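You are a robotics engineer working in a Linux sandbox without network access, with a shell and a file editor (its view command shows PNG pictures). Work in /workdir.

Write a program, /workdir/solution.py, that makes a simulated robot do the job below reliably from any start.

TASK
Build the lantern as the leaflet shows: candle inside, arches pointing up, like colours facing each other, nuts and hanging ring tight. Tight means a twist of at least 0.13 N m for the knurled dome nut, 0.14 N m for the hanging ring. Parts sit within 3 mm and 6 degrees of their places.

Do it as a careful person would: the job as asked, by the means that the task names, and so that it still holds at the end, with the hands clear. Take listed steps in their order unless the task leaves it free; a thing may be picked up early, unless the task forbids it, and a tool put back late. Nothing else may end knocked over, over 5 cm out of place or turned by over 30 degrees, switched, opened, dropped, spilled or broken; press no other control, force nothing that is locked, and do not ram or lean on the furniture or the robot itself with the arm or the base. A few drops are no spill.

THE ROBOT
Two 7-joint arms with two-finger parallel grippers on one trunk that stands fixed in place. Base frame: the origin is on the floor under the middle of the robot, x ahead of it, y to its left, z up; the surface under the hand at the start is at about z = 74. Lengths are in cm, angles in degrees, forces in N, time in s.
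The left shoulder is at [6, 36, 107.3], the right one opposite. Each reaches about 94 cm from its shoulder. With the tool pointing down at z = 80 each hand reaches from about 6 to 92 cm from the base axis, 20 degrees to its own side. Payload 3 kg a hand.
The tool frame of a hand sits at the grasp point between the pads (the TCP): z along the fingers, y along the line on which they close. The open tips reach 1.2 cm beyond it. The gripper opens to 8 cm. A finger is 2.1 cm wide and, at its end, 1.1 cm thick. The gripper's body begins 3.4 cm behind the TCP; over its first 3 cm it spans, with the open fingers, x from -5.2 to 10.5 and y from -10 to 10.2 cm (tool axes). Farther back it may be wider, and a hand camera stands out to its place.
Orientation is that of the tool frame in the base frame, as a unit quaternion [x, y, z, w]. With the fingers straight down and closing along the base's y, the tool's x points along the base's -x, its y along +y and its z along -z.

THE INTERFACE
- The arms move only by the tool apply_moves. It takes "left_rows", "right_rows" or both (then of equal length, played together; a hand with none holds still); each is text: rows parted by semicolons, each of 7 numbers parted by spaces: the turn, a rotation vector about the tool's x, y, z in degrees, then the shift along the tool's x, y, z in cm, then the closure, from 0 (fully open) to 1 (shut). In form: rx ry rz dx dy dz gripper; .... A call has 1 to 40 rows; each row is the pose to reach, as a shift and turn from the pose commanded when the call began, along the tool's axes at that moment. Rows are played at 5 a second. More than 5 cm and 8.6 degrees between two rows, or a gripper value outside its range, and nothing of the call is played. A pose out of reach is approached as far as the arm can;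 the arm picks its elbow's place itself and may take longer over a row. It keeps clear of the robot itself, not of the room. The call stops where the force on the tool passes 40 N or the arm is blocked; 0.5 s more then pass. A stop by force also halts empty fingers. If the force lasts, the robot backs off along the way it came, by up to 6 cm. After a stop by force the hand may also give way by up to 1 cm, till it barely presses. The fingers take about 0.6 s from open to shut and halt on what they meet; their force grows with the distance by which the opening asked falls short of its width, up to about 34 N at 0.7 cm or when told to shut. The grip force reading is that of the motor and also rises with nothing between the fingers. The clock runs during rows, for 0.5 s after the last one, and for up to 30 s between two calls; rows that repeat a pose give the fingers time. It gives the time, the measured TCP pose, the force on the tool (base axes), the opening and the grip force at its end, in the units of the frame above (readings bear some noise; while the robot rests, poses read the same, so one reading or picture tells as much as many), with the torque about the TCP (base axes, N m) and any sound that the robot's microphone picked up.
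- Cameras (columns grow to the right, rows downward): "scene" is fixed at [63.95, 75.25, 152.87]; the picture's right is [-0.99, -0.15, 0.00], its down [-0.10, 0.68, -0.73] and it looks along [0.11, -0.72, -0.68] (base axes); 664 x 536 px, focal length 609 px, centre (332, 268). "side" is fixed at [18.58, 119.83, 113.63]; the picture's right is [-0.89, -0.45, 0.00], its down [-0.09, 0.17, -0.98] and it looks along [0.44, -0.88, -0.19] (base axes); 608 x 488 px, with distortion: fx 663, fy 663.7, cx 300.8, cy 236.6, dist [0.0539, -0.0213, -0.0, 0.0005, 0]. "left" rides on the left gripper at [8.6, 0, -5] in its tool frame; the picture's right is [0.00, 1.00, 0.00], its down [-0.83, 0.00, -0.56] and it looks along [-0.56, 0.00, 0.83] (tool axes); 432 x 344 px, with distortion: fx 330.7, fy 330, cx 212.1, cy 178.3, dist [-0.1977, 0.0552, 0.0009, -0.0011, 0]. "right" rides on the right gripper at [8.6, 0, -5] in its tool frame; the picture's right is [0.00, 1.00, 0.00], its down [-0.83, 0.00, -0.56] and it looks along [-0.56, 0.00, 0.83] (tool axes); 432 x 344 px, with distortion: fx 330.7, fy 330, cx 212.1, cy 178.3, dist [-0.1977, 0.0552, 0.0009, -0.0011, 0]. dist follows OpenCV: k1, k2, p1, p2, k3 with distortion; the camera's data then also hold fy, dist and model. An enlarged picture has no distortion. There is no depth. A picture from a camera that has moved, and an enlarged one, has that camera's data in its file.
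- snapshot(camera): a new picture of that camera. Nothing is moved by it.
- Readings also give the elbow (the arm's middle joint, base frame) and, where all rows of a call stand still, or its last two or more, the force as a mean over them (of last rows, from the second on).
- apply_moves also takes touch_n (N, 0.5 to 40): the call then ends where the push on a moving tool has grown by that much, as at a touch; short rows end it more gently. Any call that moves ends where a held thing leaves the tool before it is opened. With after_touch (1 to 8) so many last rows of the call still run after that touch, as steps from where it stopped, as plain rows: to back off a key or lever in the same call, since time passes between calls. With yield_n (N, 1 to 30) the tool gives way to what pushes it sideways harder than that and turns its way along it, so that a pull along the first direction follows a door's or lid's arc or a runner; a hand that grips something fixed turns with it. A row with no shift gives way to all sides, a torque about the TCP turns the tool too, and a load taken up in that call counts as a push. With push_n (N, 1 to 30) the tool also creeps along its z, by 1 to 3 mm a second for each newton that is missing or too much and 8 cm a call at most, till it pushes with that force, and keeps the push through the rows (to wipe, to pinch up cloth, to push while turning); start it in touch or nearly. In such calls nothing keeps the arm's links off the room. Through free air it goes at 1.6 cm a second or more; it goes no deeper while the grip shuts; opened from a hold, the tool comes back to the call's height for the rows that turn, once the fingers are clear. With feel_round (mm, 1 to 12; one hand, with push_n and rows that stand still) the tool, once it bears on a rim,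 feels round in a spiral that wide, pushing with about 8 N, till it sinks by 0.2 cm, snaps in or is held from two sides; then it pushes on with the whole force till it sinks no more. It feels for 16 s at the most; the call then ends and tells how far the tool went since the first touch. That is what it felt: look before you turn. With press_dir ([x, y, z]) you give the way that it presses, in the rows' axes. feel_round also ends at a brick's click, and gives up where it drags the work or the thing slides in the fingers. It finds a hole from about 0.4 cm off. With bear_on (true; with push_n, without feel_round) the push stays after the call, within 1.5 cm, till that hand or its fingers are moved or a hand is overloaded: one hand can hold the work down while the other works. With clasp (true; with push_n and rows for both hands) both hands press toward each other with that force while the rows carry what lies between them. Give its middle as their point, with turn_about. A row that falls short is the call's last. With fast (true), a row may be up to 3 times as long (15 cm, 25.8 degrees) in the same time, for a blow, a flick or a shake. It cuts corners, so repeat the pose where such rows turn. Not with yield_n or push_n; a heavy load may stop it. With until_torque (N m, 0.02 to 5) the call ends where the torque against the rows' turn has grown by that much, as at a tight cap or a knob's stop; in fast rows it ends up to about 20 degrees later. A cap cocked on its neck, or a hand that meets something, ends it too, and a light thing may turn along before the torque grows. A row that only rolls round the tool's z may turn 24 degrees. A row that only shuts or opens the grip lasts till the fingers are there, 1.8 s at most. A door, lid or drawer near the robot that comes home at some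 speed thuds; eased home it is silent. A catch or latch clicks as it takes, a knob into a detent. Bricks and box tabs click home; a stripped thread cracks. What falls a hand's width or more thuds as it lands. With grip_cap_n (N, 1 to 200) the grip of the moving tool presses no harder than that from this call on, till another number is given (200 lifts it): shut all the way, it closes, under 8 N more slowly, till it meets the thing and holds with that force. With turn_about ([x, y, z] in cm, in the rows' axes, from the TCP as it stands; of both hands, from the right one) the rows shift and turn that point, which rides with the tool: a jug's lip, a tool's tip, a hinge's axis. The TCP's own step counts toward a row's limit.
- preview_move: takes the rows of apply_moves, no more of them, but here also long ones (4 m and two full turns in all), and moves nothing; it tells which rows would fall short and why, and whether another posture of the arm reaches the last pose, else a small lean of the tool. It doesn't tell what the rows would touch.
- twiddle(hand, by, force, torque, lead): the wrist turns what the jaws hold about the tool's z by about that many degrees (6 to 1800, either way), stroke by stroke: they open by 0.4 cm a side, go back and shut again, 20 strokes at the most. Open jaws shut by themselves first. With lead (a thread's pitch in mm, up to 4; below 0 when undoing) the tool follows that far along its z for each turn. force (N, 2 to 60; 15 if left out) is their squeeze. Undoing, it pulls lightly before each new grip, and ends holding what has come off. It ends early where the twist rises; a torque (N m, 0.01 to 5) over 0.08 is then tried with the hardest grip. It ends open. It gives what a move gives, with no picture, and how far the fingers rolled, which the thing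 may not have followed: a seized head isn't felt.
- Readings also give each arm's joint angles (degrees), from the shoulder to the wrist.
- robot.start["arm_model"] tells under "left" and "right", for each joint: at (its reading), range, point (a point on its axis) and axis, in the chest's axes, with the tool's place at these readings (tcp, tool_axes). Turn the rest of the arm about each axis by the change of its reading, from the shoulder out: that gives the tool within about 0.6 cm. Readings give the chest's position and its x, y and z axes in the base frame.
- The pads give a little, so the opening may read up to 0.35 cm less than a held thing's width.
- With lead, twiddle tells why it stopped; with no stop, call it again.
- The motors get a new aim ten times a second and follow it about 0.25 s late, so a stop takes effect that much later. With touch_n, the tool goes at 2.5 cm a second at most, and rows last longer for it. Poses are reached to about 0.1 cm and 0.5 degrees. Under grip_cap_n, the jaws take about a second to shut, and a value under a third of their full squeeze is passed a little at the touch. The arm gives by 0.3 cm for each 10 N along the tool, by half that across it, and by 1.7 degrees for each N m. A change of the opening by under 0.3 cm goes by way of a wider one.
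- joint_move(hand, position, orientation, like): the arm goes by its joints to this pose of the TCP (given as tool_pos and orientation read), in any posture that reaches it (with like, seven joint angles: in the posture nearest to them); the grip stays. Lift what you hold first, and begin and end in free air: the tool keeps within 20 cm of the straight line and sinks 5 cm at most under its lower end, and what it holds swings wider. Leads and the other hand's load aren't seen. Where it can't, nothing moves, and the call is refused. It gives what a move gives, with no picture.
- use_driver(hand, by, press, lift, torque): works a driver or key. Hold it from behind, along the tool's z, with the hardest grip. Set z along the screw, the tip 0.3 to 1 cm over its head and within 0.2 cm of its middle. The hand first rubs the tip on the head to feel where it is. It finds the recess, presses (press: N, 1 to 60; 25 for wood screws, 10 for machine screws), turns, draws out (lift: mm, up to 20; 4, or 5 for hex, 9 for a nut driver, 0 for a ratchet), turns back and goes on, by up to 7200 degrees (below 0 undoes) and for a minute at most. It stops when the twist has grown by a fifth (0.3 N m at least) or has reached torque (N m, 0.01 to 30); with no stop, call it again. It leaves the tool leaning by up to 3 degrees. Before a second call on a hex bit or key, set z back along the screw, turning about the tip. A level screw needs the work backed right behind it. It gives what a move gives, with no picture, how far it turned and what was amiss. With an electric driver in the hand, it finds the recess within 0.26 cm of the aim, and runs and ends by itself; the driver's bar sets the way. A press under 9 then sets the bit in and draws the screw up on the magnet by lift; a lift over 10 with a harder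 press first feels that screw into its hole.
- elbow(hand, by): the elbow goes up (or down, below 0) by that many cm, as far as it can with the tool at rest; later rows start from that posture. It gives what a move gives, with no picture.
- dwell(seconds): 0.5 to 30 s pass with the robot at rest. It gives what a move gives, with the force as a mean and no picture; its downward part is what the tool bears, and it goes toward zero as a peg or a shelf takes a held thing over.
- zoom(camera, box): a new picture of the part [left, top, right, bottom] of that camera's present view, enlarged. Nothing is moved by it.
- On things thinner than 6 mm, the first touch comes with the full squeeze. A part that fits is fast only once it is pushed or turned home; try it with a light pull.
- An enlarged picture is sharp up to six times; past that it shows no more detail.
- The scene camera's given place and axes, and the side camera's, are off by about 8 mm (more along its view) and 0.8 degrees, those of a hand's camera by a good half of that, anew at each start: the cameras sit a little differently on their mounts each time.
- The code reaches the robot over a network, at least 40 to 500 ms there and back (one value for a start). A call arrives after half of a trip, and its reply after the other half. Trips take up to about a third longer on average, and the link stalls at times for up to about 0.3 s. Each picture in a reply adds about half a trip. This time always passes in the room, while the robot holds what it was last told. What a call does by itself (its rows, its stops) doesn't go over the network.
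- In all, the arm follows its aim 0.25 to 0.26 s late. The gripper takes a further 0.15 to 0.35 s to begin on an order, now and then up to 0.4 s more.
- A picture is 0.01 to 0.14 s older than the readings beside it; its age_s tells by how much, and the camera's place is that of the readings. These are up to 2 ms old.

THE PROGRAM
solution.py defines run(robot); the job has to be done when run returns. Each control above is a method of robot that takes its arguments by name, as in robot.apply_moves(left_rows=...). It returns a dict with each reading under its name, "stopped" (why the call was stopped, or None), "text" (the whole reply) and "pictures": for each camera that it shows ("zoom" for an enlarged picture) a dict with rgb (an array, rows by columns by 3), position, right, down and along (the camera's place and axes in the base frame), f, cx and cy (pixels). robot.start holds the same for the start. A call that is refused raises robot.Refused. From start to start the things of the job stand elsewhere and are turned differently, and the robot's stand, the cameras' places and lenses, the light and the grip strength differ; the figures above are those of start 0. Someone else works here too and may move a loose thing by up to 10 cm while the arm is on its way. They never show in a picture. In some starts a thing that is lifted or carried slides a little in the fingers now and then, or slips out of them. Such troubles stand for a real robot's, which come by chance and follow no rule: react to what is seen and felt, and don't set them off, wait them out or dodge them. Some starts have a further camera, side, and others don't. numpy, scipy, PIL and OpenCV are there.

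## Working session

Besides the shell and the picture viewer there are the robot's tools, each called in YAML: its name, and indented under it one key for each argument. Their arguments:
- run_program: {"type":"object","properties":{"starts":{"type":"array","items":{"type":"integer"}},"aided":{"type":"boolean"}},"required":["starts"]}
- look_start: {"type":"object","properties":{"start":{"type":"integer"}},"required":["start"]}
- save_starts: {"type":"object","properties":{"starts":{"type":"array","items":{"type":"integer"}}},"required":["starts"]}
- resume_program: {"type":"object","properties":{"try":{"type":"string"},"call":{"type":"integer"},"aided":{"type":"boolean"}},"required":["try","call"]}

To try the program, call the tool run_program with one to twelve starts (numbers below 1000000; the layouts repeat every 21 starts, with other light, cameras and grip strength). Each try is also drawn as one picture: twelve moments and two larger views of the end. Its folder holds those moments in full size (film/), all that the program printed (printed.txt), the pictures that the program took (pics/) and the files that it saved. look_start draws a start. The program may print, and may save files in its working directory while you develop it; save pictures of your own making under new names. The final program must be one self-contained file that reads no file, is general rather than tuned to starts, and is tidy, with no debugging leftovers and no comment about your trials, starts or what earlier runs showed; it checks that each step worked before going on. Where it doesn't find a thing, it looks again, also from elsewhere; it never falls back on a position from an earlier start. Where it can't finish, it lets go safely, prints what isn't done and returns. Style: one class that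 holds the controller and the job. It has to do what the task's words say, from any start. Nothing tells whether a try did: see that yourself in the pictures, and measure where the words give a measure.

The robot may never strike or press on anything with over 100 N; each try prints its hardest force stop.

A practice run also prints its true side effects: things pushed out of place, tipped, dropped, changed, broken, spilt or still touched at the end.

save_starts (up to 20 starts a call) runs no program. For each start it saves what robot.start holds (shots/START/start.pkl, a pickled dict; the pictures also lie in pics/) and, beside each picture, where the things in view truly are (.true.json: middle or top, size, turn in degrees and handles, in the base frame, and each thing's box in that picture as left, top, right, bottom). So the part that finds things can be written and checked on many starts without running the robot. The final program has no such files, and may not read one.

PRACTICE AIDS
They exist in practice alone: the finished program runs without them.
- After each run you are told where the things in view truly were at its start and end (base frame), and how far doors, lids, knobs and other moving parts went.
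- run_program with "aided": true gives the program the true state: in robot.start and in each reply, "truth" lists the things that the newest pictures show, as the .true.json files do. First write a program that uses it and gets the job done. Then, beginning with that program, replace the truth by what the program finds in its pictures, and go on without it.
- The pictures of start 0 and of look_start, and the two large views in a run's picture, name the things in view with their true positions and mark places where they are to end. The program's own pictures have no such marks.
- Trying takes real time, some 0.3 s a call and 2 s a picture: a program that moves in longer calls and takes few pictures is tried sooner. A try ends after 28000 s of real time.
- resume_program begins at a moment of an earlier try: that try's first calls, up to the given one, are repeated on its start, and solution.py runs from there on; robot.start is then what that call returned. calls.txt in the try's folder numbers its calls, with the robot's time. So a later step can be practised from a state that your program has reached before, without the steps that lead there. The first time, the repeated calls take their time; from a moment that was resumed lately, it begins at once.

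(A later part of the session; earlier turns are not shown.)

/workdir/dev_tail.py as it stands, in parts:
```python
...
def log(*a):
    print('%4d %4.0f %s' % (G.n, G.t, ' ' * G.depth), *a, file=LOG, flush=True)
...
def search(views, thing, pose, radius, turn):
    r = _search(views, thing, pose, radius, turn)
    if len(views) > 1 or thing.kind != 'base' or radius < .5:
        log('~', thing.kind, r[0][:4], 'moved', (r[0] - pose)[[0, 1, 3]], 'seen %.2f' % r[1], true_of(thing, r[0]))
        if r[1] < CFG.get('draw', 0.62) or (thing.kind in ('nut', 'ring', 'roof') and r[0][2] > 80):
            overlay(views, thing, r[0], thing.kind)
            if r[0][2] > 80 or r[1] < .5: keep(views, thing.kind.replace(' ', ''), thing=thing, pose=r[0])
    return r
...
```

View /workdir/runs/029_start3/film.png

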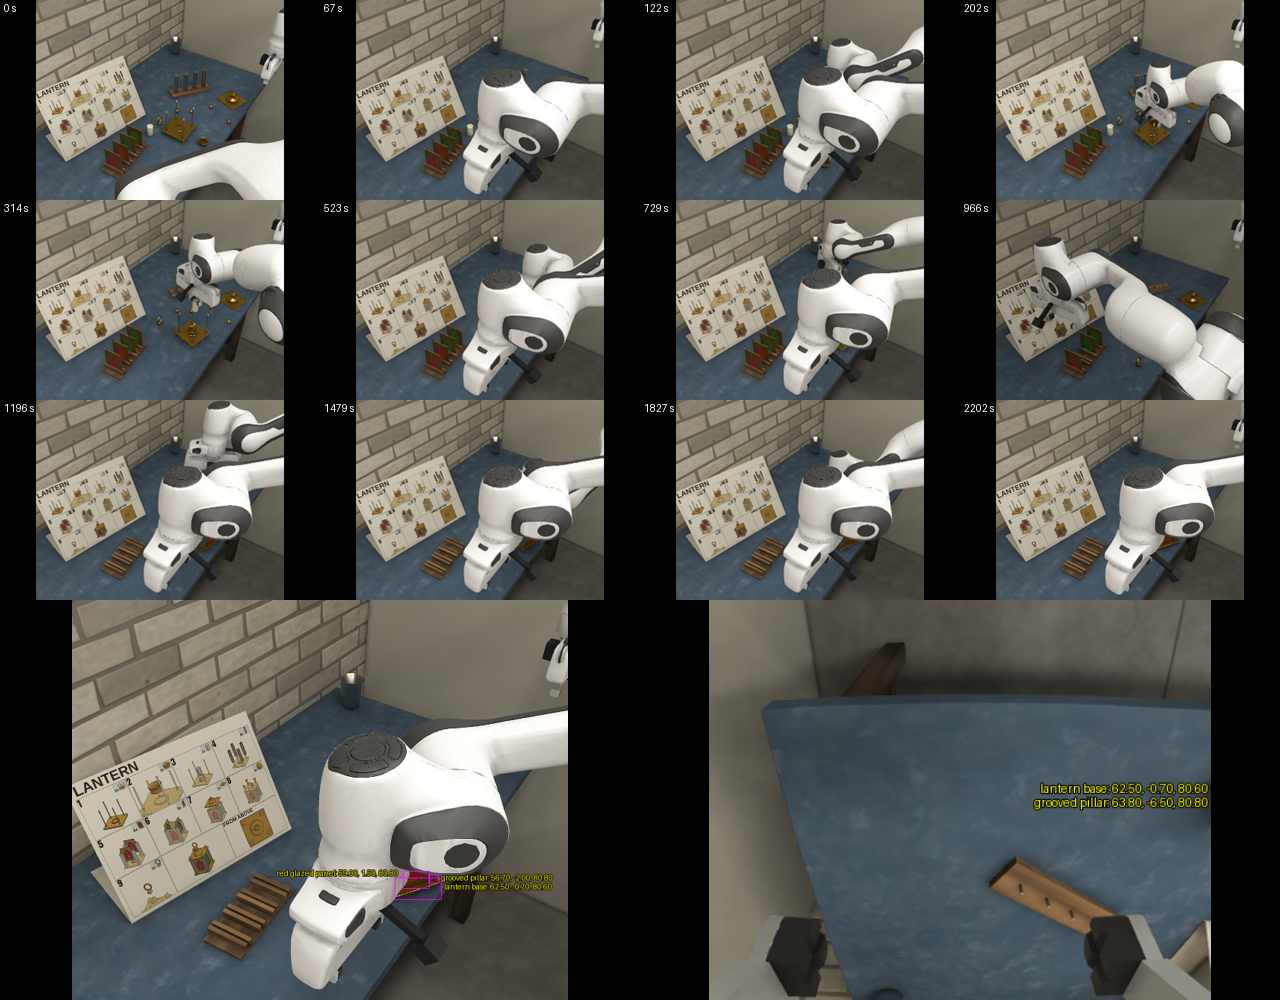

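```bash
cd /workdir; n=$(grep -n "fit_nut" runs/029_start3/log.txt | head -1 | cut -d: -f1); sed -n "$n,+75p" runs/029_start3/log.txt | grep -v "^ *[0-9]* *[0-9]* *\. " | cut -c1-200 | sed 's/  */ /g' | awk 'NR<12 || NR>24'
```

```text
 639 1200 fit_nut r
 643 1207 ~ nut [ 68.73 -20.81 74.06 0. ] moved [-0.07 -0.01 0. ] seen 0.74 true d=[0.07 0.01] z=74.0 dyaw=-61 tilt=0
 643 1207 located nut [ 68.73 -20.81 74. 0. 0. 0. ] true d=[0.07 0.01] z=74.0 dyaw=-61 tilt=0
 643 1207 grip r nut view
 657 1232 gripped True [ 68.72 -20.89 75.49 60.16 0.07 -0.36] w 1.64 22.2 offset [ 0. 0. -1.45 -60. -0. -0. ]
 660 1236 ~ held nut [ 0.09 -0. -1.55 -60.16 0.27 -0. ] moved [ 0.01 -0. -0.06 0. 0. ] seen 0.90 true d=[0.05 0. ] z=92.8 dyaw=-61 tilt=0
 667 1246 hover tool [56.55 -3.09 88.85 27.36 -0.24 -0.12] foot miss [-0.03 0. 0.51] [ 0.07 -0.15]
 671 1254 PULL nut True
 672 1258 turn True [ 56.59 -3.07 88.38 -22.6 ] w 1.69 10.5 F [1.9, -1.1, 0.1] T -0.01 | [56.6, -3.1, 87.9] 128.0 [86.9, 88.9] | [61.9, -0.3, 80.6] -107.0
 673 1263 turn True [ 56.53 -3.08 88.34 -22.84] w 1.74 10.6 F [-0.6, -0.1, 2.5] T 0.02 | [56.5, -3.1, 87.9] 30.0 [86.9, 88.9] | [61.8, -0.3, 80.6] -108.0
 674 1267 turn True [ 56.64 -3.12 88.31 -23.18] w 1.75 10.9 F [3.8, 0.8, -0.4] T -0.03 | [56.5, -3.1, 87.9] -71.0 [86.9, 88.8] | [61.8, -0.3, 80.6] -108.0
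 688 1331 turn True [ 56.69 -3.15 87.95 -22.84] w 1.69 10.4 F [1.6, -2.6, -0.6] T -0.01 | [56.6, -3.1, 87.6] -37.0 [86.6, 88.5] | [61.9, -0.4, 80.6] -108.0
 689 1336 turn True [ 56.66 -3.15 87.96 -22.84] w 1.68 10.7 F [1.0, -2.2, -0.1] T 0.02 | [56.6, -3.1, 87.5] -137.0 [86.6, 88.5] | [61.8, -0.4, 80.6] -108.0
 690 1340 turn True [ 56.57 -3.14 87.97 -23.07] w 1.7 10.6 F [1.0, -3.1, 2.9] T -0.05 | [56.5, -3.1, 87.5] 123.0 [86.5, 88.5] | [61.8, -0.4, 80.6] -108.0
 691 1344 turn True [ 56.61 -3.17 87.85 -22.84] w 1.73 11.1 F [3.3, 0.2, 0.2] T -0.03 | [56.6, -3.1, 87.5] 22.0 [86.5, 88.5] | [61.8, -0.4, 80.6] -108.0
 692 1349 turn True [ 56.52 -3.1 87.92 -22.96] w 1.72 10.6 F [4.1, -0.9, -0.6] T 0.05 | [56.4, -3.1, 87.5] -77.0 [86.5, 88.4] | [61.7, -0.5, 80.6] -109.0
 693 1353 turn True [ 56.57 -3.13 87.94 -22.84] w 1.72 11.2 F [0.3, -2.4, -0.6] T -0.03 | [56.5, -3.1, 87.5] -102.0 [86.5, 88.4] | [61.8, -0.5, 80.6] -109.0
 695 1356 turn True [56.57 -2.99 87.73 62.67] w 2.61 0.1 F [0.2, 0.6, -0.2] T -0.02 | [56.5, -3.1, 87.5] -102.0 [86.5, 88.4] | [61.8, -0.5, 80.6] -109.0
 697 1359 turn False [56.57 -3.06 87.74 49.18] w 1.69 22.1 F [0.0, -0.8, 0.5] T 0.03 | [56.5, -3.1, 87.5] -108.0 [86.5, 88.4] | [61.8, -0.5, 80.6] -109.0
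 699 1362 turn True [56.49 -2.97 87.92 62.67] w 2.54 0.1 F [0.4, 0.0, -0.5] T 0.01 | [56.5, -3.1, 87.5] -108.0 [86.5, 88.4] | [61.8, -0.5, 80.6] -109.0
 701 1366 turn True [56.46 -3.02 87.92 -7.45] w 1.66 21.7 F [0.4, -0.8, 0.4] T 0.09 | [56.4, -3.0, 87.5] -114.0 [86.5, 88.4] | [61.7, -0.5, 80.6] -110.0
 703 1370 turn True [56.48 -3.05 87.92 62.77] w 2.55 0.0 F [-0.8, -0.2, -0.8] T 0.02 | [56.4, -3.0, 87.5] -114.0 [86.5, 88.4] | [61.7, -0.5, 80.6] -110.0
 705 1374 turn True [56.5 -2.97 87.9 -7.45] w 1.66 21.8 F [-2.7, -0.7, -0.5] T 0.14 | [56.4, -3.0, 87.5] -116.0 [86.5, 88.4] | [61.8, -0.5, 80.6] -110.0
 707 1377 turn True [56.56 -3.01 87.9 62.77] w 2.52 0.1 F [0.5, -0.1, 0.1] T -0.02 | [56.4, -3.0, 87.5] -116.0 [86.5, 88.4] | [61.8, -0.5, 80.6] -110.0
 709 1381 turn True [56.59 -3. 87.84 -7.34] w 1.65 21.8 F [0.7, -2.2, 0.8] T 0.09 | [56.4, -3.0, 87.5] -118.0 [86.5, 88.4] | [61.8, -0.5, 80.6] -110.0
 711 1384 turn True [56.61 -3.02 87.92 62.67] w 2.6 0.1 F [0.5, -0.2, -0.3] T -0.01 | [56.4, -3.0, 87.5] -118.0 [86.5, 88.4] | [61.8, -0.5, 80.6] -110.0
 713 1387 turn True [56.63 -3.08 87.89 -7.45] w 1.63 21.9 F [-2.4, -0.5, 1.1] T 0.08 | [56.6, -3.1, 87.5] -118.0 [86.5, 88.4] | [61.9, -0.5, 80.6] -110.0
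 719 1395 ~ base [ 61.87 -0.59 74.07 -19.86] moved [-0.03 -0.27 -2.22] seen 0.95 true d=[0.03 0.09] z=74.0 dyaw=-0 tilt=0
 719 1395 ~ nut [ 56.57 -3.11 86.52 -154.86] moved [0.08 0.01 0. ] seen 0.84 true d=[0.03 0.01] z=86.5 dyaw=37 tilt=0
 719 1395 == step 14 done True cpu 5
 719 1395 fit_nut r
 723 1403 ~ nut [ 57.04 -16.25 74.06 0. ] moved [ 0.04 -0.05 0. ] seen 0.82 true d=[0.06 0.05] z=74.0 dyaw=-101 tilt=0
 723 1403 located nut [ 57.04 -16.25 74. 0. 0. 0. ] true d=[0.06 0.05] z=74.0 dyaw=-101 tilt=0
 723 1403 grip r nut view
 731 1421 gripped True [ 57.04 -16.23 75.46 60.26 -0.14 -0.21] w 1.63 22.0 offset [ 0. -0. -1.45 -60. -0. -0. ]
 734 1426 ~ held nut [ -0. 0. -1.49 -60.26 0.26 -0. ] moved [ 0.01 0. -0.03 0. 0. ] seen 0.90 true d=[-0.05 0.03] z=92.6 dyaw=-101 tilt=0
 741 1434 hover tool [ 59.35 4.8 88.79 115.14 0.11 -0.23] foot miss [-0.04 -0.07 0.54] [-0.22 -0.37]
 745 1442 PULL nut True
 746 1447 turn True [59.27 4.7 88.28 64.42] w 1.67 11.0 F [-1.2, 2.3, -0.5] T 0.01 | [59.3, 4.8, 87.9] 176.0 [86.9, 88.9] | [61.9, -0.6, 80.6] -109.0
 747 1452 turn True [59.27 4.6 88.18 64.84] w 1.7 10.6 F [0.3, -0.2, -0.3] T -0.01 | [59.3, 4.7, 87.9] 81.0 [86.9, 88.9] | [61.9, -0.6, 80.6] -109.0
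 748 1457 turn True [59.24 4.64 88.3 65. ] w 1.75 10.9 F [-1.1, -1.1, 0.1] T -0.01 | [59.3, 4.7, 87.9] -18.0 [86.9, 88.8] | [61.9, -0.6, 80.6] -109.0
 749 1461 turn True [59.25 4.63 88.28 64.93] w 1.76 10.9 F [0.1, 1.1, 0.5] T 0.01 | [59.3, 4.7, 87.9] -119.0 [86.9, 88.8] | [61.9, -0.6, 80.6] -109.0
 750 1466 turn True [59.24 4.68 88.35 64.58] w 1.67 10.7 F [-3.9, -2.6, 2.3] T 0.0 | [59.3, 4.7, 87.8] 140.0 [86.9, 88.8] | [61.8, -0.6, 80.6] -109.0
 751 1470 turn True [59.22 4.66 88.29 64.58] w 1.7 11.2 F [1.5, 2.1, 0.8] T 0.0 | [59.2, 4.7, 87.8] 40.0 [86.8, 88.8] | [61.8, -0.6, 80.6] -109.0
 752 1474 turn True [59.29 4.7 88.26 64.58] w 1.72 10.0 F [0.2, 1.3, -0.8] T 0.02 | [59.3, 4.7, 87.8] -56.0 [86.8, 88.8] | [61.9, -0.6, 80.6] -109.0
 753 1479 turn True [59.3 4.67 88.27 64.68] w 1.74 10.4 F [-1.8, 1.0, -0.4] T 0.02 | [59.3, 4.8, 87.8] -157.0 [86.8, 88.7] | [61.9, -0.6, 80.6] -110.0
 754 1484 turn True [59.3 4.7 88.27 64.84] w 1.73 10.5 F [-2.6, -1.8, 0.6] T -0.03 | [59.3, 4.7, 87.7] 102.0 [86.8, 88.7] | [61.8, -0.6, 80.6] -109.0
 755 1489 turn True [59.26 4.65 88.16 65. ] w 1.7 10.8 F [-0.4, -1.0, 2.0] T -0.03 | [59.3, 4.7, 87.7] 2.0 [86.7, 88.7] | [61.8, -0.6, 80.6] -110.0
 756 1494 turn True [59.2 4.62 88.11 64.84] w 1.7 10.6 F [-1.0, 0.5, 1.1] T 0.0 | [59.2, 4.7, 87.7] -99.0 [86.7, 88.7] | [61.8, -0.7, 80.6] -109.0
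 757 1499 turn True [59.26 4.64 88.04 64.84] w 1.69 11.0 F [-0.3, 1.1, -0.1] T -0.02 | [59.3, 4.7, 87.7] 165.0 [86.7, 88.7] | [61.8, -0.7, 80.6] -110.0
 758 1504 turn True [59.25 4.65 88.06 64.58] w 1.75 10.4 F [-2.8, 2.0, -0.1] T 0.02 | [59.3, 4.7, 87.7] 67.0 [86.7, 88.6] | [61.8, -0.7, 80.6] -109.0
 759 1509 turn True [59.23 4.63 88. 64.52] w 1.74 10.1 F [-2.9, -0.4, 1.3] T -0.02 | [59.2, 4.7, 87.6] -35.0 [86.7, 88.6] | [61.8, -0.7, 80.6] -109.0
 760 1514 turn True [59.23 4.61 87.98 64.93] w 1.69 11.0 F [-0.4, 1.2, -0.3] T -0.03 | [59.2, 4.7, 87.6] -135.0 [86.6, 88.6] | [61.8, -0.7, 80.6] -109.0
 761 1518 turn True [59.23 4.6 88.03 64.68] w 1.72 10.8 F [-1.5, 0.9, 1.2] T -0.01 | [59.2, 4.7, 87.6] 126.0 [86.6, 88.6] | [61.8, -0.7, 80.6] -109.0
 762 1523 turn True [59.28 4.67 88.11 64.93] w 1.74 10.8 F [-0.2, -0.3, 3.2] T 0.01 | [59.3, 4.7, 87.6] 28.0 [86.6, 88.5] | [61.8, -0.7, 80.6] -110.0
 763 1528 turn True [59.29 4.7 88.05 65. ] w 1.75 10.8 F [-0.6, -0.5, 0.2] T 0.03 | [59.3, 4.7, 87.5] -72.0 [86.6, 88.5] | [61.8, -0.7, 80.6] -110.0
 764 1532 turn True [59.27 4.65 87.99 65. ] w 1.73 10.3 F [-0.5, 1.2, 0.2] T 0.02 | [59.3, 4.7, 87.5] -173.0 [86.5, 88.5] | [61.8, -0.7, 80.6] -110.0
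 765 1536 turn True [59.29 4.67 87.98 64.84] w 1.67 11.0 F [-0.6, 1.4, -0.2] T -0.03 | [59.3, 4.7, 87.5] 87.0 [86.5, 88.5] | [61.8, -0.7, 80.6] -110.0
```

```bash
cd /workdir; for s in 3 15 16; do echo "== $s"; n=$(grep -n "fit_ring" runs/029_start$s/log.txt | head -1 | cut -d: -f1); sed -n "$n,\$p" runs/029_start$s/log.txt | grep -v "^ *[0-9]* *[0-9]* *\. " | grep -v "w 4\.[78]" | sed 's/  */ /g; s/None None None//' | cut -c1-150 | tail -14; done
```

```text
== 3
1025 2185 joints left [-95.7, -53.5, 112.5, 94.2, 52.7, 69.5, 9.0] [62.15, -0.74, 94.1]
1025 2185 turn True [62.15 -0.74 94.1 4.36] w 0.53 21.7 F [-1.3, -0.1, 4.0] T 0.24 |  | [62.5, -0.7, 80.6] -119.0
1026 2187 joints left [-96.0, -52.9, 113.1, 94.3, 51.9, 69.0, 3.3] [62.14, -0.71, 94.1]
1026 2187 turn True [62.14 -0.71 94.1 -1.6 ] w 0.53 22.6 F [-0.3, 0.5, 6.4] T 0.23 |  | [62.5, -0.7, 80.6] -119.0
1027 2188 joints left [-96.8, -51.6, 114.7, 94.3, 50.2, 68.0, -1.5] [62.19, -0.76, 94.09]
1027 2188 turn True [62.19 -0.76 94.09 -7.22] w 0.61 22.0 F [0.5, 1.2, 5.4] T 0.41 |  | [62.5, -0.7, 80.6] -122.0
1028 2190 joints left [-96.9, -51.5, 114.8, 94.2, 50.4, 68.2, -1.5] [62.19, -0.76, 94.1]
1029 2191 joints left [-95.9, -49.5, 112.1, 92.5, 47.5, 71.7, -1.0] [62.22, -0.73, 97.93]
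1030 2193 joints left [-80.4, -40.7, 101.7, 104.0, 42.2, 72.2, 1.0] [55.88, 0.21, 103.21]
1032 2196 joints left [-102.2, -33.0, 119.3, 97.0, 30.6, 68.9, -88.5] [63.09, 5.7, 103.37]
1033 2196 ~ base [ 62.47 -0.76 74.13 -32.78] moved [ 0.21 -0.01 -6.5 ] seen 0.80 true d=[0.03 0.06] z=74.0 dyaw=-0 tilt=0
1033 2196 ~ ring [62.49 -0.77 90.46 -5.04] moved [ 0.02 -0.01 8.69] seen 0.72 
1033 2196 == step 18 done True cpu 5
1034 2202 joints left [-72.4, -36.9, 56.8, 135.7, 32.0, 70.1, -33.5] [49.57, 42.02, 107.97]
== 15
1141 2546 turn True [ 62.85 -7.79 94.27 -182.64] w 0.54 12.9 F [-3.2, 0.6, 0.4] T 0.01 |  | [62.8, -7.8, 80.6] -71.0
1144 2557 turn True [ 62.77 -7.77 94.26 -182.98] w 0.58 13.6 F [-4.2, -0.1, -0.9] T 0.02 |  | [62.8, -7.8, 80.6] -71.0
1147 2569 turn True [ 62.78 -7.78 94.21 -182.98] w 0.54 13.7 F [-2.9, -0.1, 0.4] T 0.05 |  | [62.8, -7.8, 80.6] -71.0
1150 2580 turn True [ 62.85 -7.76 94.13 -182.75] w 0.57 12.6 F [-1.9, -1.5, 0.5] T 0.01 |  | [62.8, -7.8, 80.6] -71.0
1153 2591 turn True [ 62.81 -7.79 94.13 -182.75] w 0.56 13.0 F [-3.4, 0.5, 0.1] T 0.04 |  | [62.8, -7.8, 80.6] -71.0
1156 2602 turn True [ 62.73 -7.75 94.08 -182.86] w 0.56 12.9 F [-4.3, 0.6, 0.8] T 0.04 |  | [62.8, -7.8, 80.6] -71.0
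1159 2614 turn False [ 62.88 -7.7 94.02 -167.26] w 0.56 13.8 F [1.4, 0.9, -0.1] T -0.02 |  | [62.9, -7.7, 80.6] -72.0
1163 2621 turn True [62.93 -7.78 94.1 4.81] w 0.52 41.3 F [0.4, 2.0, 3.6] T 0.17 |  | [63.0, -7.8, 80.6] -73.0
1164 2623 turn True [63. -7.85 94.09 -0.8 ] w 0.52 40.8 F [-1.2, 3.3, 3.4] T 0.24 |  | [63.0, -7.9, 80.6] -74.0
1165 2624 turn True [62.98 -7.85 94.09 -7. ] w 0.52 41.2 F [2.0, 0.4, 4.8] T 0.21 |  | [63.0, -7.9, 80.6] -74.0
1166 2626 turn True [ 62.85 -8.01 94.11 -12.97] w 0.49 41.2 F [1.4, -1.1, 5.3] T 0.3 |  | [62.9, -8.0, 80.6] -79.0
1172 2635 ~ base [62.95 -8.04 74.1 10.45] moved [ 0.03 -0.2 -9.97] seen 0.80 true d=[-0.05 0.04] z=74.0 dyaw=1 tilt=0
1172 2635 ~ ring [62.92 -8.19 90.26 -8.2 ] moved [-0.03 -0.15 14.74] seen 0.63 
1172 2635 == step 18 done True cpu 6
== 16
1164 2816 turn True [ 67.57 -0.52 94.32 -175.99] w 0.56 11.2 F [1.1, 0.0, 0.0] T -0.03 |  | [67.5, -0.6, 80.6] -127.0
1167 2827 turn True [ 67.53 -0.5 94.32 -175.64] w 0.54 10.9 F [1.4, -0.5, 0.6] T -0.03 |  | [67.5, -0.5, 80.6] -127.0
1170 2838 turn True [ 67.51 -0.51 94.38 -176.22] w 0.55 11.8 F [1.3, -3.3, 0.3] T 0.04 |  | [67.5, -0.6, 80.6] -127.0
1173 2850 turn True [ 67.58 -0.5 94.19 -175.87] w 0.58 11.9 F [0.6, 0.0, -0.7] T -0.03 |  | [67.5, -0.6, 80.6] -127.0
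1176 2862 turn True [ 67.59 -0.51 94.14 -176.22] w 0.55 11.7 F [0.1, 1.0, 0.0] T -0.02 |  | [67.5, -0.6, 80.6] -127.0
1179 2874 turn True [ 67.45 -0.5 94.11 -176.22] w 0.54 14.3 F [-3.0, 0.8, 0.0] T 0.01 |  | [67.5, -0.5, 80.6] -127.0
1182 2885 turn True [ 67.54 -0.5 94.19 -175.99] w 0.59 11.8 F [-1.8, 3.1, 2.2] T -0.01 |  | [67.5, -0.5, 80.6] -127.0
1185 2897 turn False [ 67.49 -0.5 94.05 -161.47] w 0.59 11.5 F [-0.1, 1.1, 0.4] T -0.07 |  | [67.5, -0.5, 80.6] -127.0
1189 2905 turn True [67.48 -0.49 94.06 11.02] w 0.52 35.2 F [0.6, -2.3, 3.5] T 0.21 |  | [67.5, -0.5, 80.6] -127.0
1190 2907 turn True [67.48 -0.5 94.06 5.16] w 0.52 35.1 F [-0.1, -1.6, 3.2] T 0.23 |  | [67.5, -0.5, 80.6] -127.0
1191 2908 turn True [67.51 -0.47 94.06 -0.46] w 0.53 35.0 F [-0.9, 0.1, 3.4] T 0.3 |  | [67.5, -0.5, 80.6] -129.0
1197 2918 ~ base [67.54 -0.49 74.13 50.62] moved [-0.03 -0.01 -3.97] seen 0.79 true d=[-0.04 -0.01] z=74.0 dyaw=0 tilt=0
1197 2918 ~ ring [67.56 -0.49 90.39 0.22] moved [0.02 0. 4.64] seen 0.85 
1197 2918 == step 18 done True cpu 7
```

```bash
cd /workdir; cat > t9.py <<'EOF'
import re,sys,glob
for f in sorted(glob.glob('runs/%s*/log.txt'%sys.argv[1])):
    print(f); cur=None
    for l in open(f):
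        if 'fit_nut' in l and '!!' not in l: cur=[]
        m=re.search(r'turn (True|False) \[(.*?)\] w (\S+) (\S+) F \[(.*?)\] T (\S+) \| \[.*?\] (\S+) \[(.*?)\] \| \[.*?\] (\S+)',l)
        if m and cur is not None and float(m[3])<2.2: cur.append((m[1],float(m[2].split()[3]),float(m[4]),float(m[6]),float(m[7])-float(m[9])))
        if '== step' in l and cur:
            light=[c for c in cur if c[2]<16]; hard=[c for c in cur if c[2]>=16]
            d=[round((b[4]-a[4]+180)%360-180) for a,b in zip(light,light[1:])]
            ref=light[-1][4]
            print('  light',d[-5:],'grip %.0f'%hard[0][2],' '.join('%s%+.0f(%.2f)'%('' if c[0]=='True' else '*',-((c[4]-ref+180)%360-180),c[3]) for c in hard)); cur=None
EOF
python3 t9.py 029; grep -h "torque grew" runs/029_start3/log.txt | head -3 | cut -c1-400; grep -n "torque" runs/029_start3/calls.txt | head -3 | cut -c1-300
```

```text
runs/029_start15/log.txt
  light [-90, -92, -97, -99, -100] grip 41 *+28(-0.01) *+37(-0.14) *+41(-0.05) *+43(0.00) *+47(0.02)
  light [-94, -94, -92, -96, -65] grip 41 *+17(-0.01) *+26(-0.08) *+33(-0.13) *+34(0.11) *+35(0.17)
  light [-94, -101, -101, -100, -75] grip 41 *+18(-0.06) *+32(-0.10) *+34(0.03) *+39(0.14) *+40(0.11)
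  light [-90, -92, -93, -88, -95] grip 41 *+27(0.02) *+45(-0.12) *+45(0.10) *+47(0.16) *+47(0.27)
runs/029_start16/log.txt
  light [-101, -101, -95, -93, -95] grip 35 *+37(-0.05) *+50(-0.03) *+52(-0.02) *+55(0.13) *+56(0.20)
  light [-87, -91, -92, -93, -89] grip 35 *+46(-0.03) *+57(-0.02) *+60(-0.04) *+64(0.03) *+65(0.10)
  light [-97, -103, -100, -95, -71] grip 35 *+19(-0.04) *+32(-0.08) *+36(0.01) *+38(0.16) *+39(0.13)
  light [-88, -94, -90, -89, -89] grip 35 *+40(-0.11) *+52(0.15) *+52(0.11) *+53(0.21) *+53(0.20)
runs/029_start18/log.txt
  light [-100, -100, -96, -98, -79] grip 26 *+25(-0.06) +31(-0.07) +32(0.05) +33(0.01) +34(-0.05)
  light [-100, -101, -99, -95, -49] grip 26 *+12(0.01) +21(-0.01) +22(-0.01) +24(-0.02) +24(0.01)
  light [-99, -101, -100, -100, -31] grip 26 *+9(-0.03) +22(0.05) +22(-0.07) +23(0.01) +24(0.07)
runs/029_start3/log.txt
  light [-100, -100, -101, -98, -25] grip 22 *+6(0.03) +11(0.09) +13(0.14) +15(0.09) +15(0.08)
  light [-100, -101, -100, -98, -41] grip 22 *+15(-0.06) +17(0.06) +17(0.05) +19(0.06) +19(0.09)
  light [-98, -99, -102, -100, -27] grip 22 *+5(-0.09) +15(0.00) +16(0.02) +17(-0.05) +17(0.03)
  light [-100, -97, -99, -101, -42] grip 22 *+3(0.07) +9(0.01) +10(0.02) +12(0.03) +12(-0.01)
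 697 1359    . r [56.57 -3.06 87.74] F [0.0, -0.8, 0.5] T 0.03 w 1.69 {'until_torque': 0.14} stopped in row 4 (right hand): the torque grew by the amount asked; the commanded pose is now the measured one
 771 1553    . r [59.29  4.71 87.87] F [0.0, -0.2, 0.7] T -0.06 w 1.65 {'until_torque': 0.14} stopped in row 4 (right hand): the torque grew by the amount asked; the commanded pose is now the measured one
 849 1757    . r [64.02 -6.17 87.89] F [-0.6, 0.2, -0.2] T -0.09 w 1.64 {'until_torque': 0.14} stopped in row 5 (right hand): the torque grew by the amount asked; the commanded pose is now the measured one
```

```bash
cd /workdir; sed -n 1,48p runs/029_start3/log.txt | grep -v "~ mount" | sed 's/  */ /g' | cut -c1-210; grep -n "pull_base\|~ base" runs/029_start3/log.txt | sed 's/  */ /g' | cut -c1-100 | head -12;  grep -n "pull_base\|~ base\|relocate" runs/029_start15/log.txt | sed 's/  */ /g' | cut -c1-100 | head -24
```

```text
 24 50 missing [] base [73.4 1.4 0. ] roof[ 62.6 -33. ] cup[60.6 1.8] candle[82.6 10.6] nut[ 68.8 -20.8] nut[ 75. -12.] nut[ 57. -16.2] nut[80.6 -8.4] ring[82.8 3. ]
 24 50 == step 1 done True cpu 12
 24 50 fit_inside r cup
 24 50 pull_base r fn
 24 50 relocate r cup [ 67.41 0.05 74. -16.37 0. 0. ] arr
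 29 73 ~ cup [60.57 2. 73.99 0. ] moved [-0.03 0.2 0. ] seen 0.71 true d=[-0.07 0. ] z=74.0 dyaw=-116 tilt=0
 29 73 located cup [60.57 2. 74. 0. 0. 0. ] true d=[-0.07 0. ] z=74.0 dyaw=-116 tilt=0
 29 73 grip l cup view
 39 92 gripped True [60.58 2.01 76.57 -0.11 0.11 -0. ] w 4.08 13.2 offset [ 0. 0. -2.65 -0. -0. -0. ]
 40 93 set_aside l [[ 61. 16. 74. 111.9 0. 0. ] [ 61. 16. 74. 111.9 0. 0. ] [ 63. 16. 74. 105.46 0. 0. ] [65. 16. 74. 98.6 0. 0. ]]
 42 102 hover tool [ 61. 15.99 76.57 -68.21 0.04 -0.11] foot miss [-0.01 0.21 1.06] [ 0.18 -0.18]
 43 106 . l [61.05 16.05 76.55] F [-0.1, -0.2, -0.5] T 0.0 w 4.08 {'touch_n': 2.5} stopped in row 14 (left hand): the force on the tool changed by as much as was asked; the commanded pose now lies on the row's 
 45 109 let go cup [ 61.05 16.05 73.98 -68.12 0.18 -0.18]
 50 119 ~ base [73.29 1.51 73.99 2.14] moved [-0.11 0.11 2.14] seen 0.93 true d=[0.01 0.09] z=74.0 dyaw=-0 tilt=0
 50 119 grip r rod view
 64 137 gripped True [69.29 -2.85 85.38 47.18 0.12 0.3 ] w 0.48 22.0 offset [ -0. 0. -11.3 -45. -0. -0. ]
 72 150 ~ base [ 67.18 0.39 74.01 -12.99] moved [-0.23 0.35 3.38] seen 0.96 true d=[0.02 0.01] z=74.0 dyaw=-0 tilt=0
 77 162 ~ base [ 67.21 0.4 74.03 -12.94] moved [0.03 0.01 0.05] seen 0.96 true d=[-0.01 0. ] z=74.0 dyaw=-0 tilt=0
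 81 169 ~ cup [ 61.04 16.09 73.98 -68.12] moved [-0.01 0.04 0. ] seen 0.84 true d=[-0.04 0.01] z=74.0 dyaw=-116 tilt=0
 81 169 located cup [ 61.04 16.09 74. -68.12 0. 0. ] true d=[-0.04 0.01] z=74.0 dyaw=-116 tilt=0
 81 169 grip l cup view
 90 186 gripped True [ 61.04 16.09 76.68 -67.98 0.03 0.25] w 4.08 13.1 offset [ 0. 0. -2.65 0. -0. -0. ]
 93 190 ~ held cup [ 0.05 0. -2.72 -0.14 0.22 -0. ] moved [ 0.04 0. -0.04 0. 0. ] seen 0.65 true d=[-0.01 0.05] z=88.9 dyaw=-115 tilt=0
 100 197 hover tool [ 67.22 0.43 83.24 -102.94 0.05 0.22] foot miss [-0.07 0.01 7.96] [-0.1 0.03]
 101 197 ~ base [ 67.22 0.37 74. -13.05] moved [ 0.01 -0.03 -0.11] seen 0.89 true d=[-0.02 0.03] z=74.0 dyaw=0 tilt=0
 102 202 . l [67. 0.45 83.01] F [0.6, -0.3, 0.2] T -0.04 w 4.08 {'touch_n': 4} stopped in row 6 (left hand): the force on the tool changed by as much as was asked; the commanded pose now lies on the row's line,
 102 202 !! fit_inside the cup met something on its way down
 103 203 fit_inside l cup
 107 209 ~ base [ 67.22 0.41 74.05 -12.96] moved [ 0.01 0.01 -0.02] seen 0.91 true d=[-0.02 -0.01] z=74.0 dyaw=-0 tilt=0
 109 213 ~ held cup [ 0.1 0. -2.79 -0.14 0.22 -0. ] moved [ 0.05 0. -0.07 0. 0. ] seen 0.75 true d=[-0.02 0.07] z=89.1 dyaw=-115 tilt=0
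 116 220 hover tool [ 67.24 0.49 83.27 -102.96 0.05 0.22] foot miss [-0.02 -0.06 8.08] [-0.1 0.03]
 117 220 ~ base [ 67.25 0.39 74. -13.02] moved [ 0.03 -0.02 -0.07] seen 0.86 true d=[-0.05 0.01] z=74.0 dyaw=0 tilt=0
 125 232 let go cup [ 67.25 0.42 80.27 -102.96 -0.1 0.03]
 129 237 ~ base [ 67.23 0.38 74.04 -12.94] moved [ 0.01 -0.03 0.02] seen 0.90 true d=[-0.03 0.02] z=74.0 dyaw=-0 tilt=0
 129 237 ~ cup [ 67.31 0.43 75.51 -12.94] moved [0.08 0.05 0. ] seen 0.94 true d=[-0.01 0.07] z=75.6 dyaw=154 tilt=0
 129 237 == step 2 done True cpu 12
 129 237 fit_inside l candle
 129 237 relocate l candle [ 67.23 0.38 74. -12.94 0. 0. ]
 133 248 ~ candle [82.65 10.7 74.02 0. ] moved [0.05 0.1 0. ] seen 0.81 true d=[-0.05 0. ] z=74.0 dyaw=-107 tilt=0
 133 248 located candle [82.65 10.7 74. 0. 0. 0. ] true d=[-0.05 0. ] z=74.0 dyaw=-107 tilt=0
 133 248 grip l candle view
 141 264 gripped True [ 82.66 10.67 78.95 -135.09 10. 10.1 ] w 2.62 13.4 offset [ 1.21 0. -4.85 135. 14. -0. ]
 142 265 set_aside l [[71. 16. 74. 76.42 0. 0. ] [71. 16. 74. 76.42 0. 0. ] [71. 18. 74. 77.92 0. 0. ] [69. 16. 74. 83.53 0. 0. ]]
9: 24 50 pull_base r fn
19: 50 119 ~ base [73.29 1.51 73.99 2.14] moved [-0.11 0.11 2.14] seen 0.93 true d=[0.01 0.09] z=74.
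22: 72 150 ~ base [ 67.18 0.39 74.01 -12.99] moved [-0.23 0.35 3.38] seen 0.96 true d=[0.02 0.01] z=
23: 77 162 ~ base [ 67.21 0.4 74.03 -12.94] moved [0.03 0.01 0.05] seen 0.96 true d=[-0.01 0. ] z=74
30: 101 197 ~ base [ 67.22 0.37 74. -13.05] moved [ 0.01 -0.03 -0.11] seen 0.89 true d=[-0.02 0.03] 
34: 107 209 ~ base [ 67.22 0.41 74.05 -12.96] moved [ 0.01 0.01 -0.02] seen 0.91 true d=[-0.02 -0.01
37: 117 220 ~ base [ 67.25 0.39 74. -13.02] moved [ 0.03 -0.02 -0.07] seen 0.86 true d=[-0.05 0.01] 
39: 129 237 ~ base [ 67.23 0.38 74.04 -12.94] moved [ 0.01 -0.03 0.02] seen 0.90 true d=[-0.03 0.02]
58: 172 318 ~ base [ 67.22 0.37 74. -13.04] moved [-0.01 -0.01 -0.1 ] seen 0.85 true d=[-0.02 0.03] 
60: 182 333 ~ base [ 67.21 0.4 74.05 -12.94] moved [-0.01 0.02 0. ] seen 0.91 true d=[-0.01 -0. ] z=
94: 254 511 pull_base r fn
95: 258 520 ~ base [ 67.2 0.4 74. -13.03] moved [-0.01 -0. -0.1 ] seen 0.92 true d=[ 0. -0.] z=74.0 
6: 24 51 pull_base r fn
7: 24 51 relocate r cup [66.22 3.16 74. 32.73 0. 0. ] arr
16: 45 124 relocate l candle [66.22 3.16 74. 32.73 0. 0. ] arr
25: 74 182 ~ base [74.86 1.81 73.96 25.4 ] moved [-0.14 0.01 -0.38] seen 0.95 true d=[0.04 0.09] z=7
28: 87 205 ~ base [66.12 2.61 74. 27.21] moved [-0.1 -0.54 -5.53] seen 0.91 true d=[-0.02 0.09] z=74
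29: 92 217 ~ base [66.15 2.67 74.06 27.28] moved [0.03 0.06 0.08] seen 0.94 true d=[-0.05 0.03] z=74
36: 117 256 ~ base [66.15 2.64 74. 27.26] moved [ 0. -0.03 -0.02] seen 0.88 true d=[-0.05 0.06] z=74
38: 129 273 ~ base [66.14 2.64 74.08 27.35] moved [-0.01 -0.03 0.07] seen 0.82 true d=[-0.04 0.06] z
51: 155 322 relocate l candle [66.14 2.64 74. 27.35 0. 0. ]
65: 178 390 ~ base [66.15 2.65 74.08 27.24] moved [ 0.01 0.01 -0.12] seen 0.90 true d=[-0.05 0.05] z
89: 207 434 ~ base [66.18 2.63 74. 27.34] moved [ 0.03 -0.02 0.1 ] seen 0.84 true d=[-0.08 0.07] z=7
92: 219 452 ~ base [66.14 2.63 74.08 27.37] moved [-0. -0.02 0.14] seen 0.77 true d=[-0.04 0.07] z=7
96: 219 452 relocate l nut [66.14 2.63 74. 27.37 0. 0. ]
105: 237 503 relocate r nut [66.14 2.63 74. 27.37 0. 0. ]
114: 261 553 relocate r nut [66.14 2.63 74. 27.37 0. 0. ]
123: 285 604 pull_base r fn
124: 285 604 relocate r nut [62.81 -7.85 74. 27.37 0. 0. ] arr
133: 306 672 relocate r nut [62.81 -7.85 74. 27.37 0. 0. ] arr
142: 334 729 ~ base [66.12 2.63 73.98 27.19] moved [-0.02 -0.01 -0.18] seen 0.93 true d=[-0.02 0.07]
145: 354 762 ~ base [62.94 -7.92 74.02 27.41] moved [ 0.12 -0.07 0.04] seen 0.88 true d=[-0.04 0.12]
146: 354 762 relocate r ring [66.14 2.63 74. 27.37 0. 0. ]
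156: 376 817 relocate l nut [62.94 -7.92 74. 27.41 0. 0. ]
166: 400 873 relocate r nut [62.94 -7.92 74. 27.41 0. 0. ]
199: 483 1052 ~ base [62.96 -7.88 74.08 27.37] moved [ 0.02 0.04 -0.04] seen 0.76 true d=[-0.06 0.08
```

```bash
cd /workdir; sed -n 66,112p runs/029_start3/log.txt | grep -v "~ mount\|joints" | sed 's/  */ /g' | cut -c1-190; echo; sed -n 42,50p runs/029_start15/log.txt | sed 's/  */ /g' | cut -c1-230; echo; sed -n 206,226p runs/029_start15/log.txt | sed 's/  */ /g' | cut -c1-200
```

```text
 186 344 located ring [82.93 3.03 74. 85.61 0. 0. ] 
 186 344 grip l ring view
 199 365 gripped True [ 82.85 3.08 77.15 -194.46 13.43 -3.67] w 3.37 22.2 offset [ 0.77 0. -3.1 280. 14. -0. ]
 200 367 set_aside l [[67. 18. 74. 60.69 0. 0. ] [67. 18. 74. 60.69 0. 0. ] [ 77. -18. 74. -32. 0. 0.] [69. 20. 74. 24.79 0. 0. ]]
 201 370 . l [77.23 8.46 92.17] F [0.0, -0.3, -0.7] T -0.02 w 4.74 {} heard: thud
 201 370 CHAOS drop ring [ 76.99 7.98 89.06 135.22 -5.57 -9.88]
 201 370 !! travel the ring was dropped for a test
 201 370 hunt l ring
 208 385 ~ recognised ring [ 76.3 4.41 75.09 285.09 46.99 72.21] seen 0.76 None
 208 385 make_handy l
 208 385 relocate l nut [ 67.21 0.4 74. -12.94 0. 0. ]
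 214 428 ~ nut [ 74.95 -12.03 74.02 0. ] moved [-0.05 -0.03 0. ] seen 0.80 true d=[0.05 0.03] z=74.0 dyaw=-102 tilt=0
 214 428 located nut [ 74.95 -12.03 74. 0. 0. 0. ] true d=[0.05 0.03] z=74.0 dyaw=-102 tilt=0
 214 428 grip r nut view
 224 447 gripped True [ 74.96 -11.98 75.41 90.16 -0.24 0.4 ] w 1.69 22.1 offset [ 0. 0. -1.45 -90. -0. -0. ]
 225 449 set_aside r [[ 77. -12. 74. -51.73 0. 0. ] [ 77. -12. 74. -51.73 0. 0. ] [ 75. -14. 74. -61.61 0. 0. ] [ 77. -14. 74. -55.81 0. 0. ]]
 227 457 hover tool [ 76.99 -11.95 75.41 98.43 -0.06 0.4 ] foot miss [0.05 0.05 1.05] [-0.14 0.07]
 228 460 . r [ 77.04 -11.73 75.43] F [-0.1, -0.4, 0.1] T 0.01 w 1.68 {'touch_n': 2.5} stopped in row 13 (right hand): the force on the tool changed by as much as was asked; the commanded pos
 230 463 let go nut [ 77.04 -11.78 74.02 8.6 -0.14 0.07]
 230 463 relocate r nut [ 67.21 0.4 74. -12.94 0. 0. ]
 234 472 ~ nut [80.64 -8.4 74.05 0. ] moved [0.04 0. 0. ] seen 0.78 true d=[ 0.06 -0. ] z=74.0 dyaw=-115 tilt=0
 234 472 located nut [80.64 -8.4 74. 0. 0. 0. ] true d=[ 0.06 -0. ] z=74.0 dyaw=-115 tilt=0
 234 472 grip r nut view
 248 494 gripped True [80.58 -8.4 75.48 14.96 6.68 1.92] w 1.7 21.9 offset [ -0.19 0. -1.53 -15. -7. -0. ]
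 249 496 set_aside r [[ 77. -18. 74. -62. 0. 0.] [ 77. -18. 74. -62. 0. 0.] [ 73. -16. 74. -70.57 0. 0. ] [ 75. -18. 74. -67.07 0. 0. ]]
 251 504 hover tool [ 76.94 -18. 75.48 -2.04 6.95 -0.25] foot miss [-0.03 -0.01 1.15] [0.16 0.34]
 252 508 . r [ 76.83 -17.97 75.48] F [-0.1, -1.0, -0.3] T -0.02 w 1.7 {'touch_n': 2.5} stopped in row 14 (right hand): the force on the tool changed by as much as was asked; the commanded po
 254 511 let go nut [ 76.9 -17.96 74. -16.78 0.16 0.34]
 254 511 pull_base r fn
 258 520 ~ base [ 67.2 0.4 74. -13.03] moved [-0.01 -0. -0.1 ] seen 0.92 true d=[ 0. -0.] z=74.0 dyaw=0 tilt=0
 258 520 grip r rod view
 272 538 gripped True [62.2 -2.73 85.27 31.91 -0.08 -0.14] w 0.44 21.5 offset [ -0. 0. -11.3 -45. -0. -0. ]
 280 549 ~ base [ 62.44 -0.25 74. -17.57] moved [-0.19 0.3 3.92] seen 0.92 true d=[0.06 0.05] z=74.0 dyaw=1 tilt=0
 280 549 relocate r ring [ 67.21 0.4 74. -12.94 0. 0. ]
 285 564 ~ ring [ 75.38 3.53 74.01 319.25] moved [ 0.33 1.05 34.16] seen 0.26 
 285 564 located ring [ 75.59 4.53 75.22 156.04 39.65 92.51] 
 285 564 grip l ring view
 299 591 . l [75.54 4.13 75.51] F [-0.1, 0.0, 0.5] T -0.01 w 3.81 {'touch_n': 2} stopped in row 18 (left hand): the force on the tool changed by as much as was asked; the commanded pose now 
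 301 593 gripped True [ 75.4 4.16 75.62 -113.01 -7.37 -17.86] w 2.04 21.9 offset [ -0.53 0.02 -0.22 268.66 -119.96 0.62]
 302 595 hand_over l
 304 600 ~ held ring [ -0.53 0.02 -0.22 268.66 -119.96 0.62] moved [ 0.11 -0. 0.26 0.64 0.01] seen 0.35 
 312 622 ~ held ring [ -0.04 -0. -3.32 180. 0.19 0.08] moved [-0.04 -0. 0.18 0.19 0.08] seen 0.79 
 312 622 set_aside r [[67. 18. 74. 60.69 0. 0. ] [67. 18. 74. 60.69 0. 0. ] [69. 20. 74. 24.79 0. 0. ] [65. 18. 74. 97.17 0. 0. ]]
 314 633 hover tool [ 62.98 18.05 77.32 103.47 0.12 -0.17] foot miss [ 0.18 -0.25 1. ] [-0.22 -0.34]
 315 637 . r [63.16 17.98 77.12] F [-0.2, -0.1, 0.9] T -0.02 w 0.55 {'touch_n': 2.5} stopped in row 16 (right hand): the force on the tool changed by as much as was asked; the commanded pose

 133 283 ~ candle [61.02 17.92 73.96 79.6 ] moved [-0.01 -0.06 0. ] seen 0.86 true d=[-0.02 -0.02] z=74.0 dyaw=-70 tilt=0
 133 283 located candle [61.02 17.92 74. 79.6 0. 0. ] true d=[-0.02 -0.02] z=74.0 dyaw=-70 tilt=0
 133 283 grip l candle view
 148 307 gripped False [ 61. 17.86 78.92 -85.54 -0.01 0.16] w 4.28 0.0 offset [ 0. 0. -5. 165. -0. -0.]
 149 309 !! pick the candle was not gripped
 149 309 hunt l candle
 150 313 joints left [70.2, 3.8, -41.2, 124.9, 3.2, 52.3, 73.5] [53.08, 9.48, 100.77]
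 155 322 ~ recognised candle [66.57 13.75 74.01 90. 0. 0. ] seen 0.80 true d=[0.03 0.05] z=74.0 dyaw=-77 tilt=0 {'name': 'candle', 'centre': [66.6, 13.8, 76.5], 'size': [2.7, 2.7, 5.0], 'yaw': 13.0, 'tilt': 0, 'foot_top_z': [74.0,
 155 322 fit_inside l candle

 500 1082 ~ pillar [57.28 -6.12 75.6 27.07] moved [-0. -0. 0.1] seen 0.93 true d=[0.02 0.02] z=75.6 dyaw=-0 tilt=0
 500 1082 == step 5 done True cpu 20
 500 1082 fit_pillar l
 505 1096 ~ base [62.92 -7.9 73.91 27.74] moved [-0.01 -0. 0. ] seen 0.92 true d=[-0.02 -0. ] z=74.0 dyaw=0 tilt=0
 505 1096 ~ pillar [57.28 -6.12 75.5 27.21] moved [0.01 0. 0.13] seen 0.92 true d=[0.02 0.02] z=75.6 dyaw=-0 tilt=0
 509 1103 ~ pillar board [ 82.93 -22.38 73.99 -86.27] moved [-0.03 -0.04 0.15] seen 0.77 
 509 1103 ~ pillar [ 83.41 -20.39 75.33 -87.73] moved [ 0.65 -0.61 -1.46] seen 0.33 true d=[-0.61 0.69] z=75.4 dyaw=-36 tilt=0
 509 1103 ~ pillar [ 83.11 -24.97 75.4 -86.62] moved [ 0.01 0. -0.35] seen 0.99 true d=[0.09 0.07] z=75.4 dyaw=1 tilt=0
 509 1103 ~ pillar [ 83.44 -30.15 75.41 -86.66] moved [-0.01 0.01 -0.39] seen 0.98 true d=[0.06 0.05] z=75.4 dyaw=1 tilt=0
 509 1103 !! check_holder a pillar is not in its rack
 509 1103 hunt r pillar
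 515 1119 ~ recognised pillar [ 82.8 -19.83 75.35 146.24 0. 0. ] seen 0.67 true d=[-0. 0.13] z=75.4 dyaw=-0 tilt=0 {'name': 'grooved pillar', 'centre': [82.8, -19.7, 80.6], 'size': [1.8, 1.8, 10.5], '
 515 1119 fit_pillar r
 519 1155 ~ base [62.95 -7.9 73.97 27.83] moved [ 0.03 -0. 0.09] seen 0.81 true d=[-0.05 -0. ] z=74.0 dyaw=0 tilt=0
 519 1155 ~ pillar [57.29 -6.12 75.52 27.17] moved [-0.01 0.02 -0.12] seen 0.94 true d=[0.01 0.02] z=75.6 dyaw=-0 tilt=0
 523 1165 located pillar [ 82.72 -19.82 75.37 146.64 0. 0. ] true d=[0.08 0.12] z=75.4 dyaw=-1 tilt=0
 523 1165 grip r pillar view
 534 1182 gripped True [ 82.7 -19.82 85.14 56.62 -0.16 0.05] w 1.77 40.8 offset [ 0. -0. -9.8 90. -0. -0. ]
 536 1188 . r [ 61.08 -13.57 98.47] F [0.0, 0.7, 0.0] T -0.02 w 3.34 {} heard: thud
 536 1188 CHAOS drop pillar [ 61.11 -13.6 88.7 117.54 0.1 -0.2 ]
 536 1188 !! travel the pillar was dropped for a test
```

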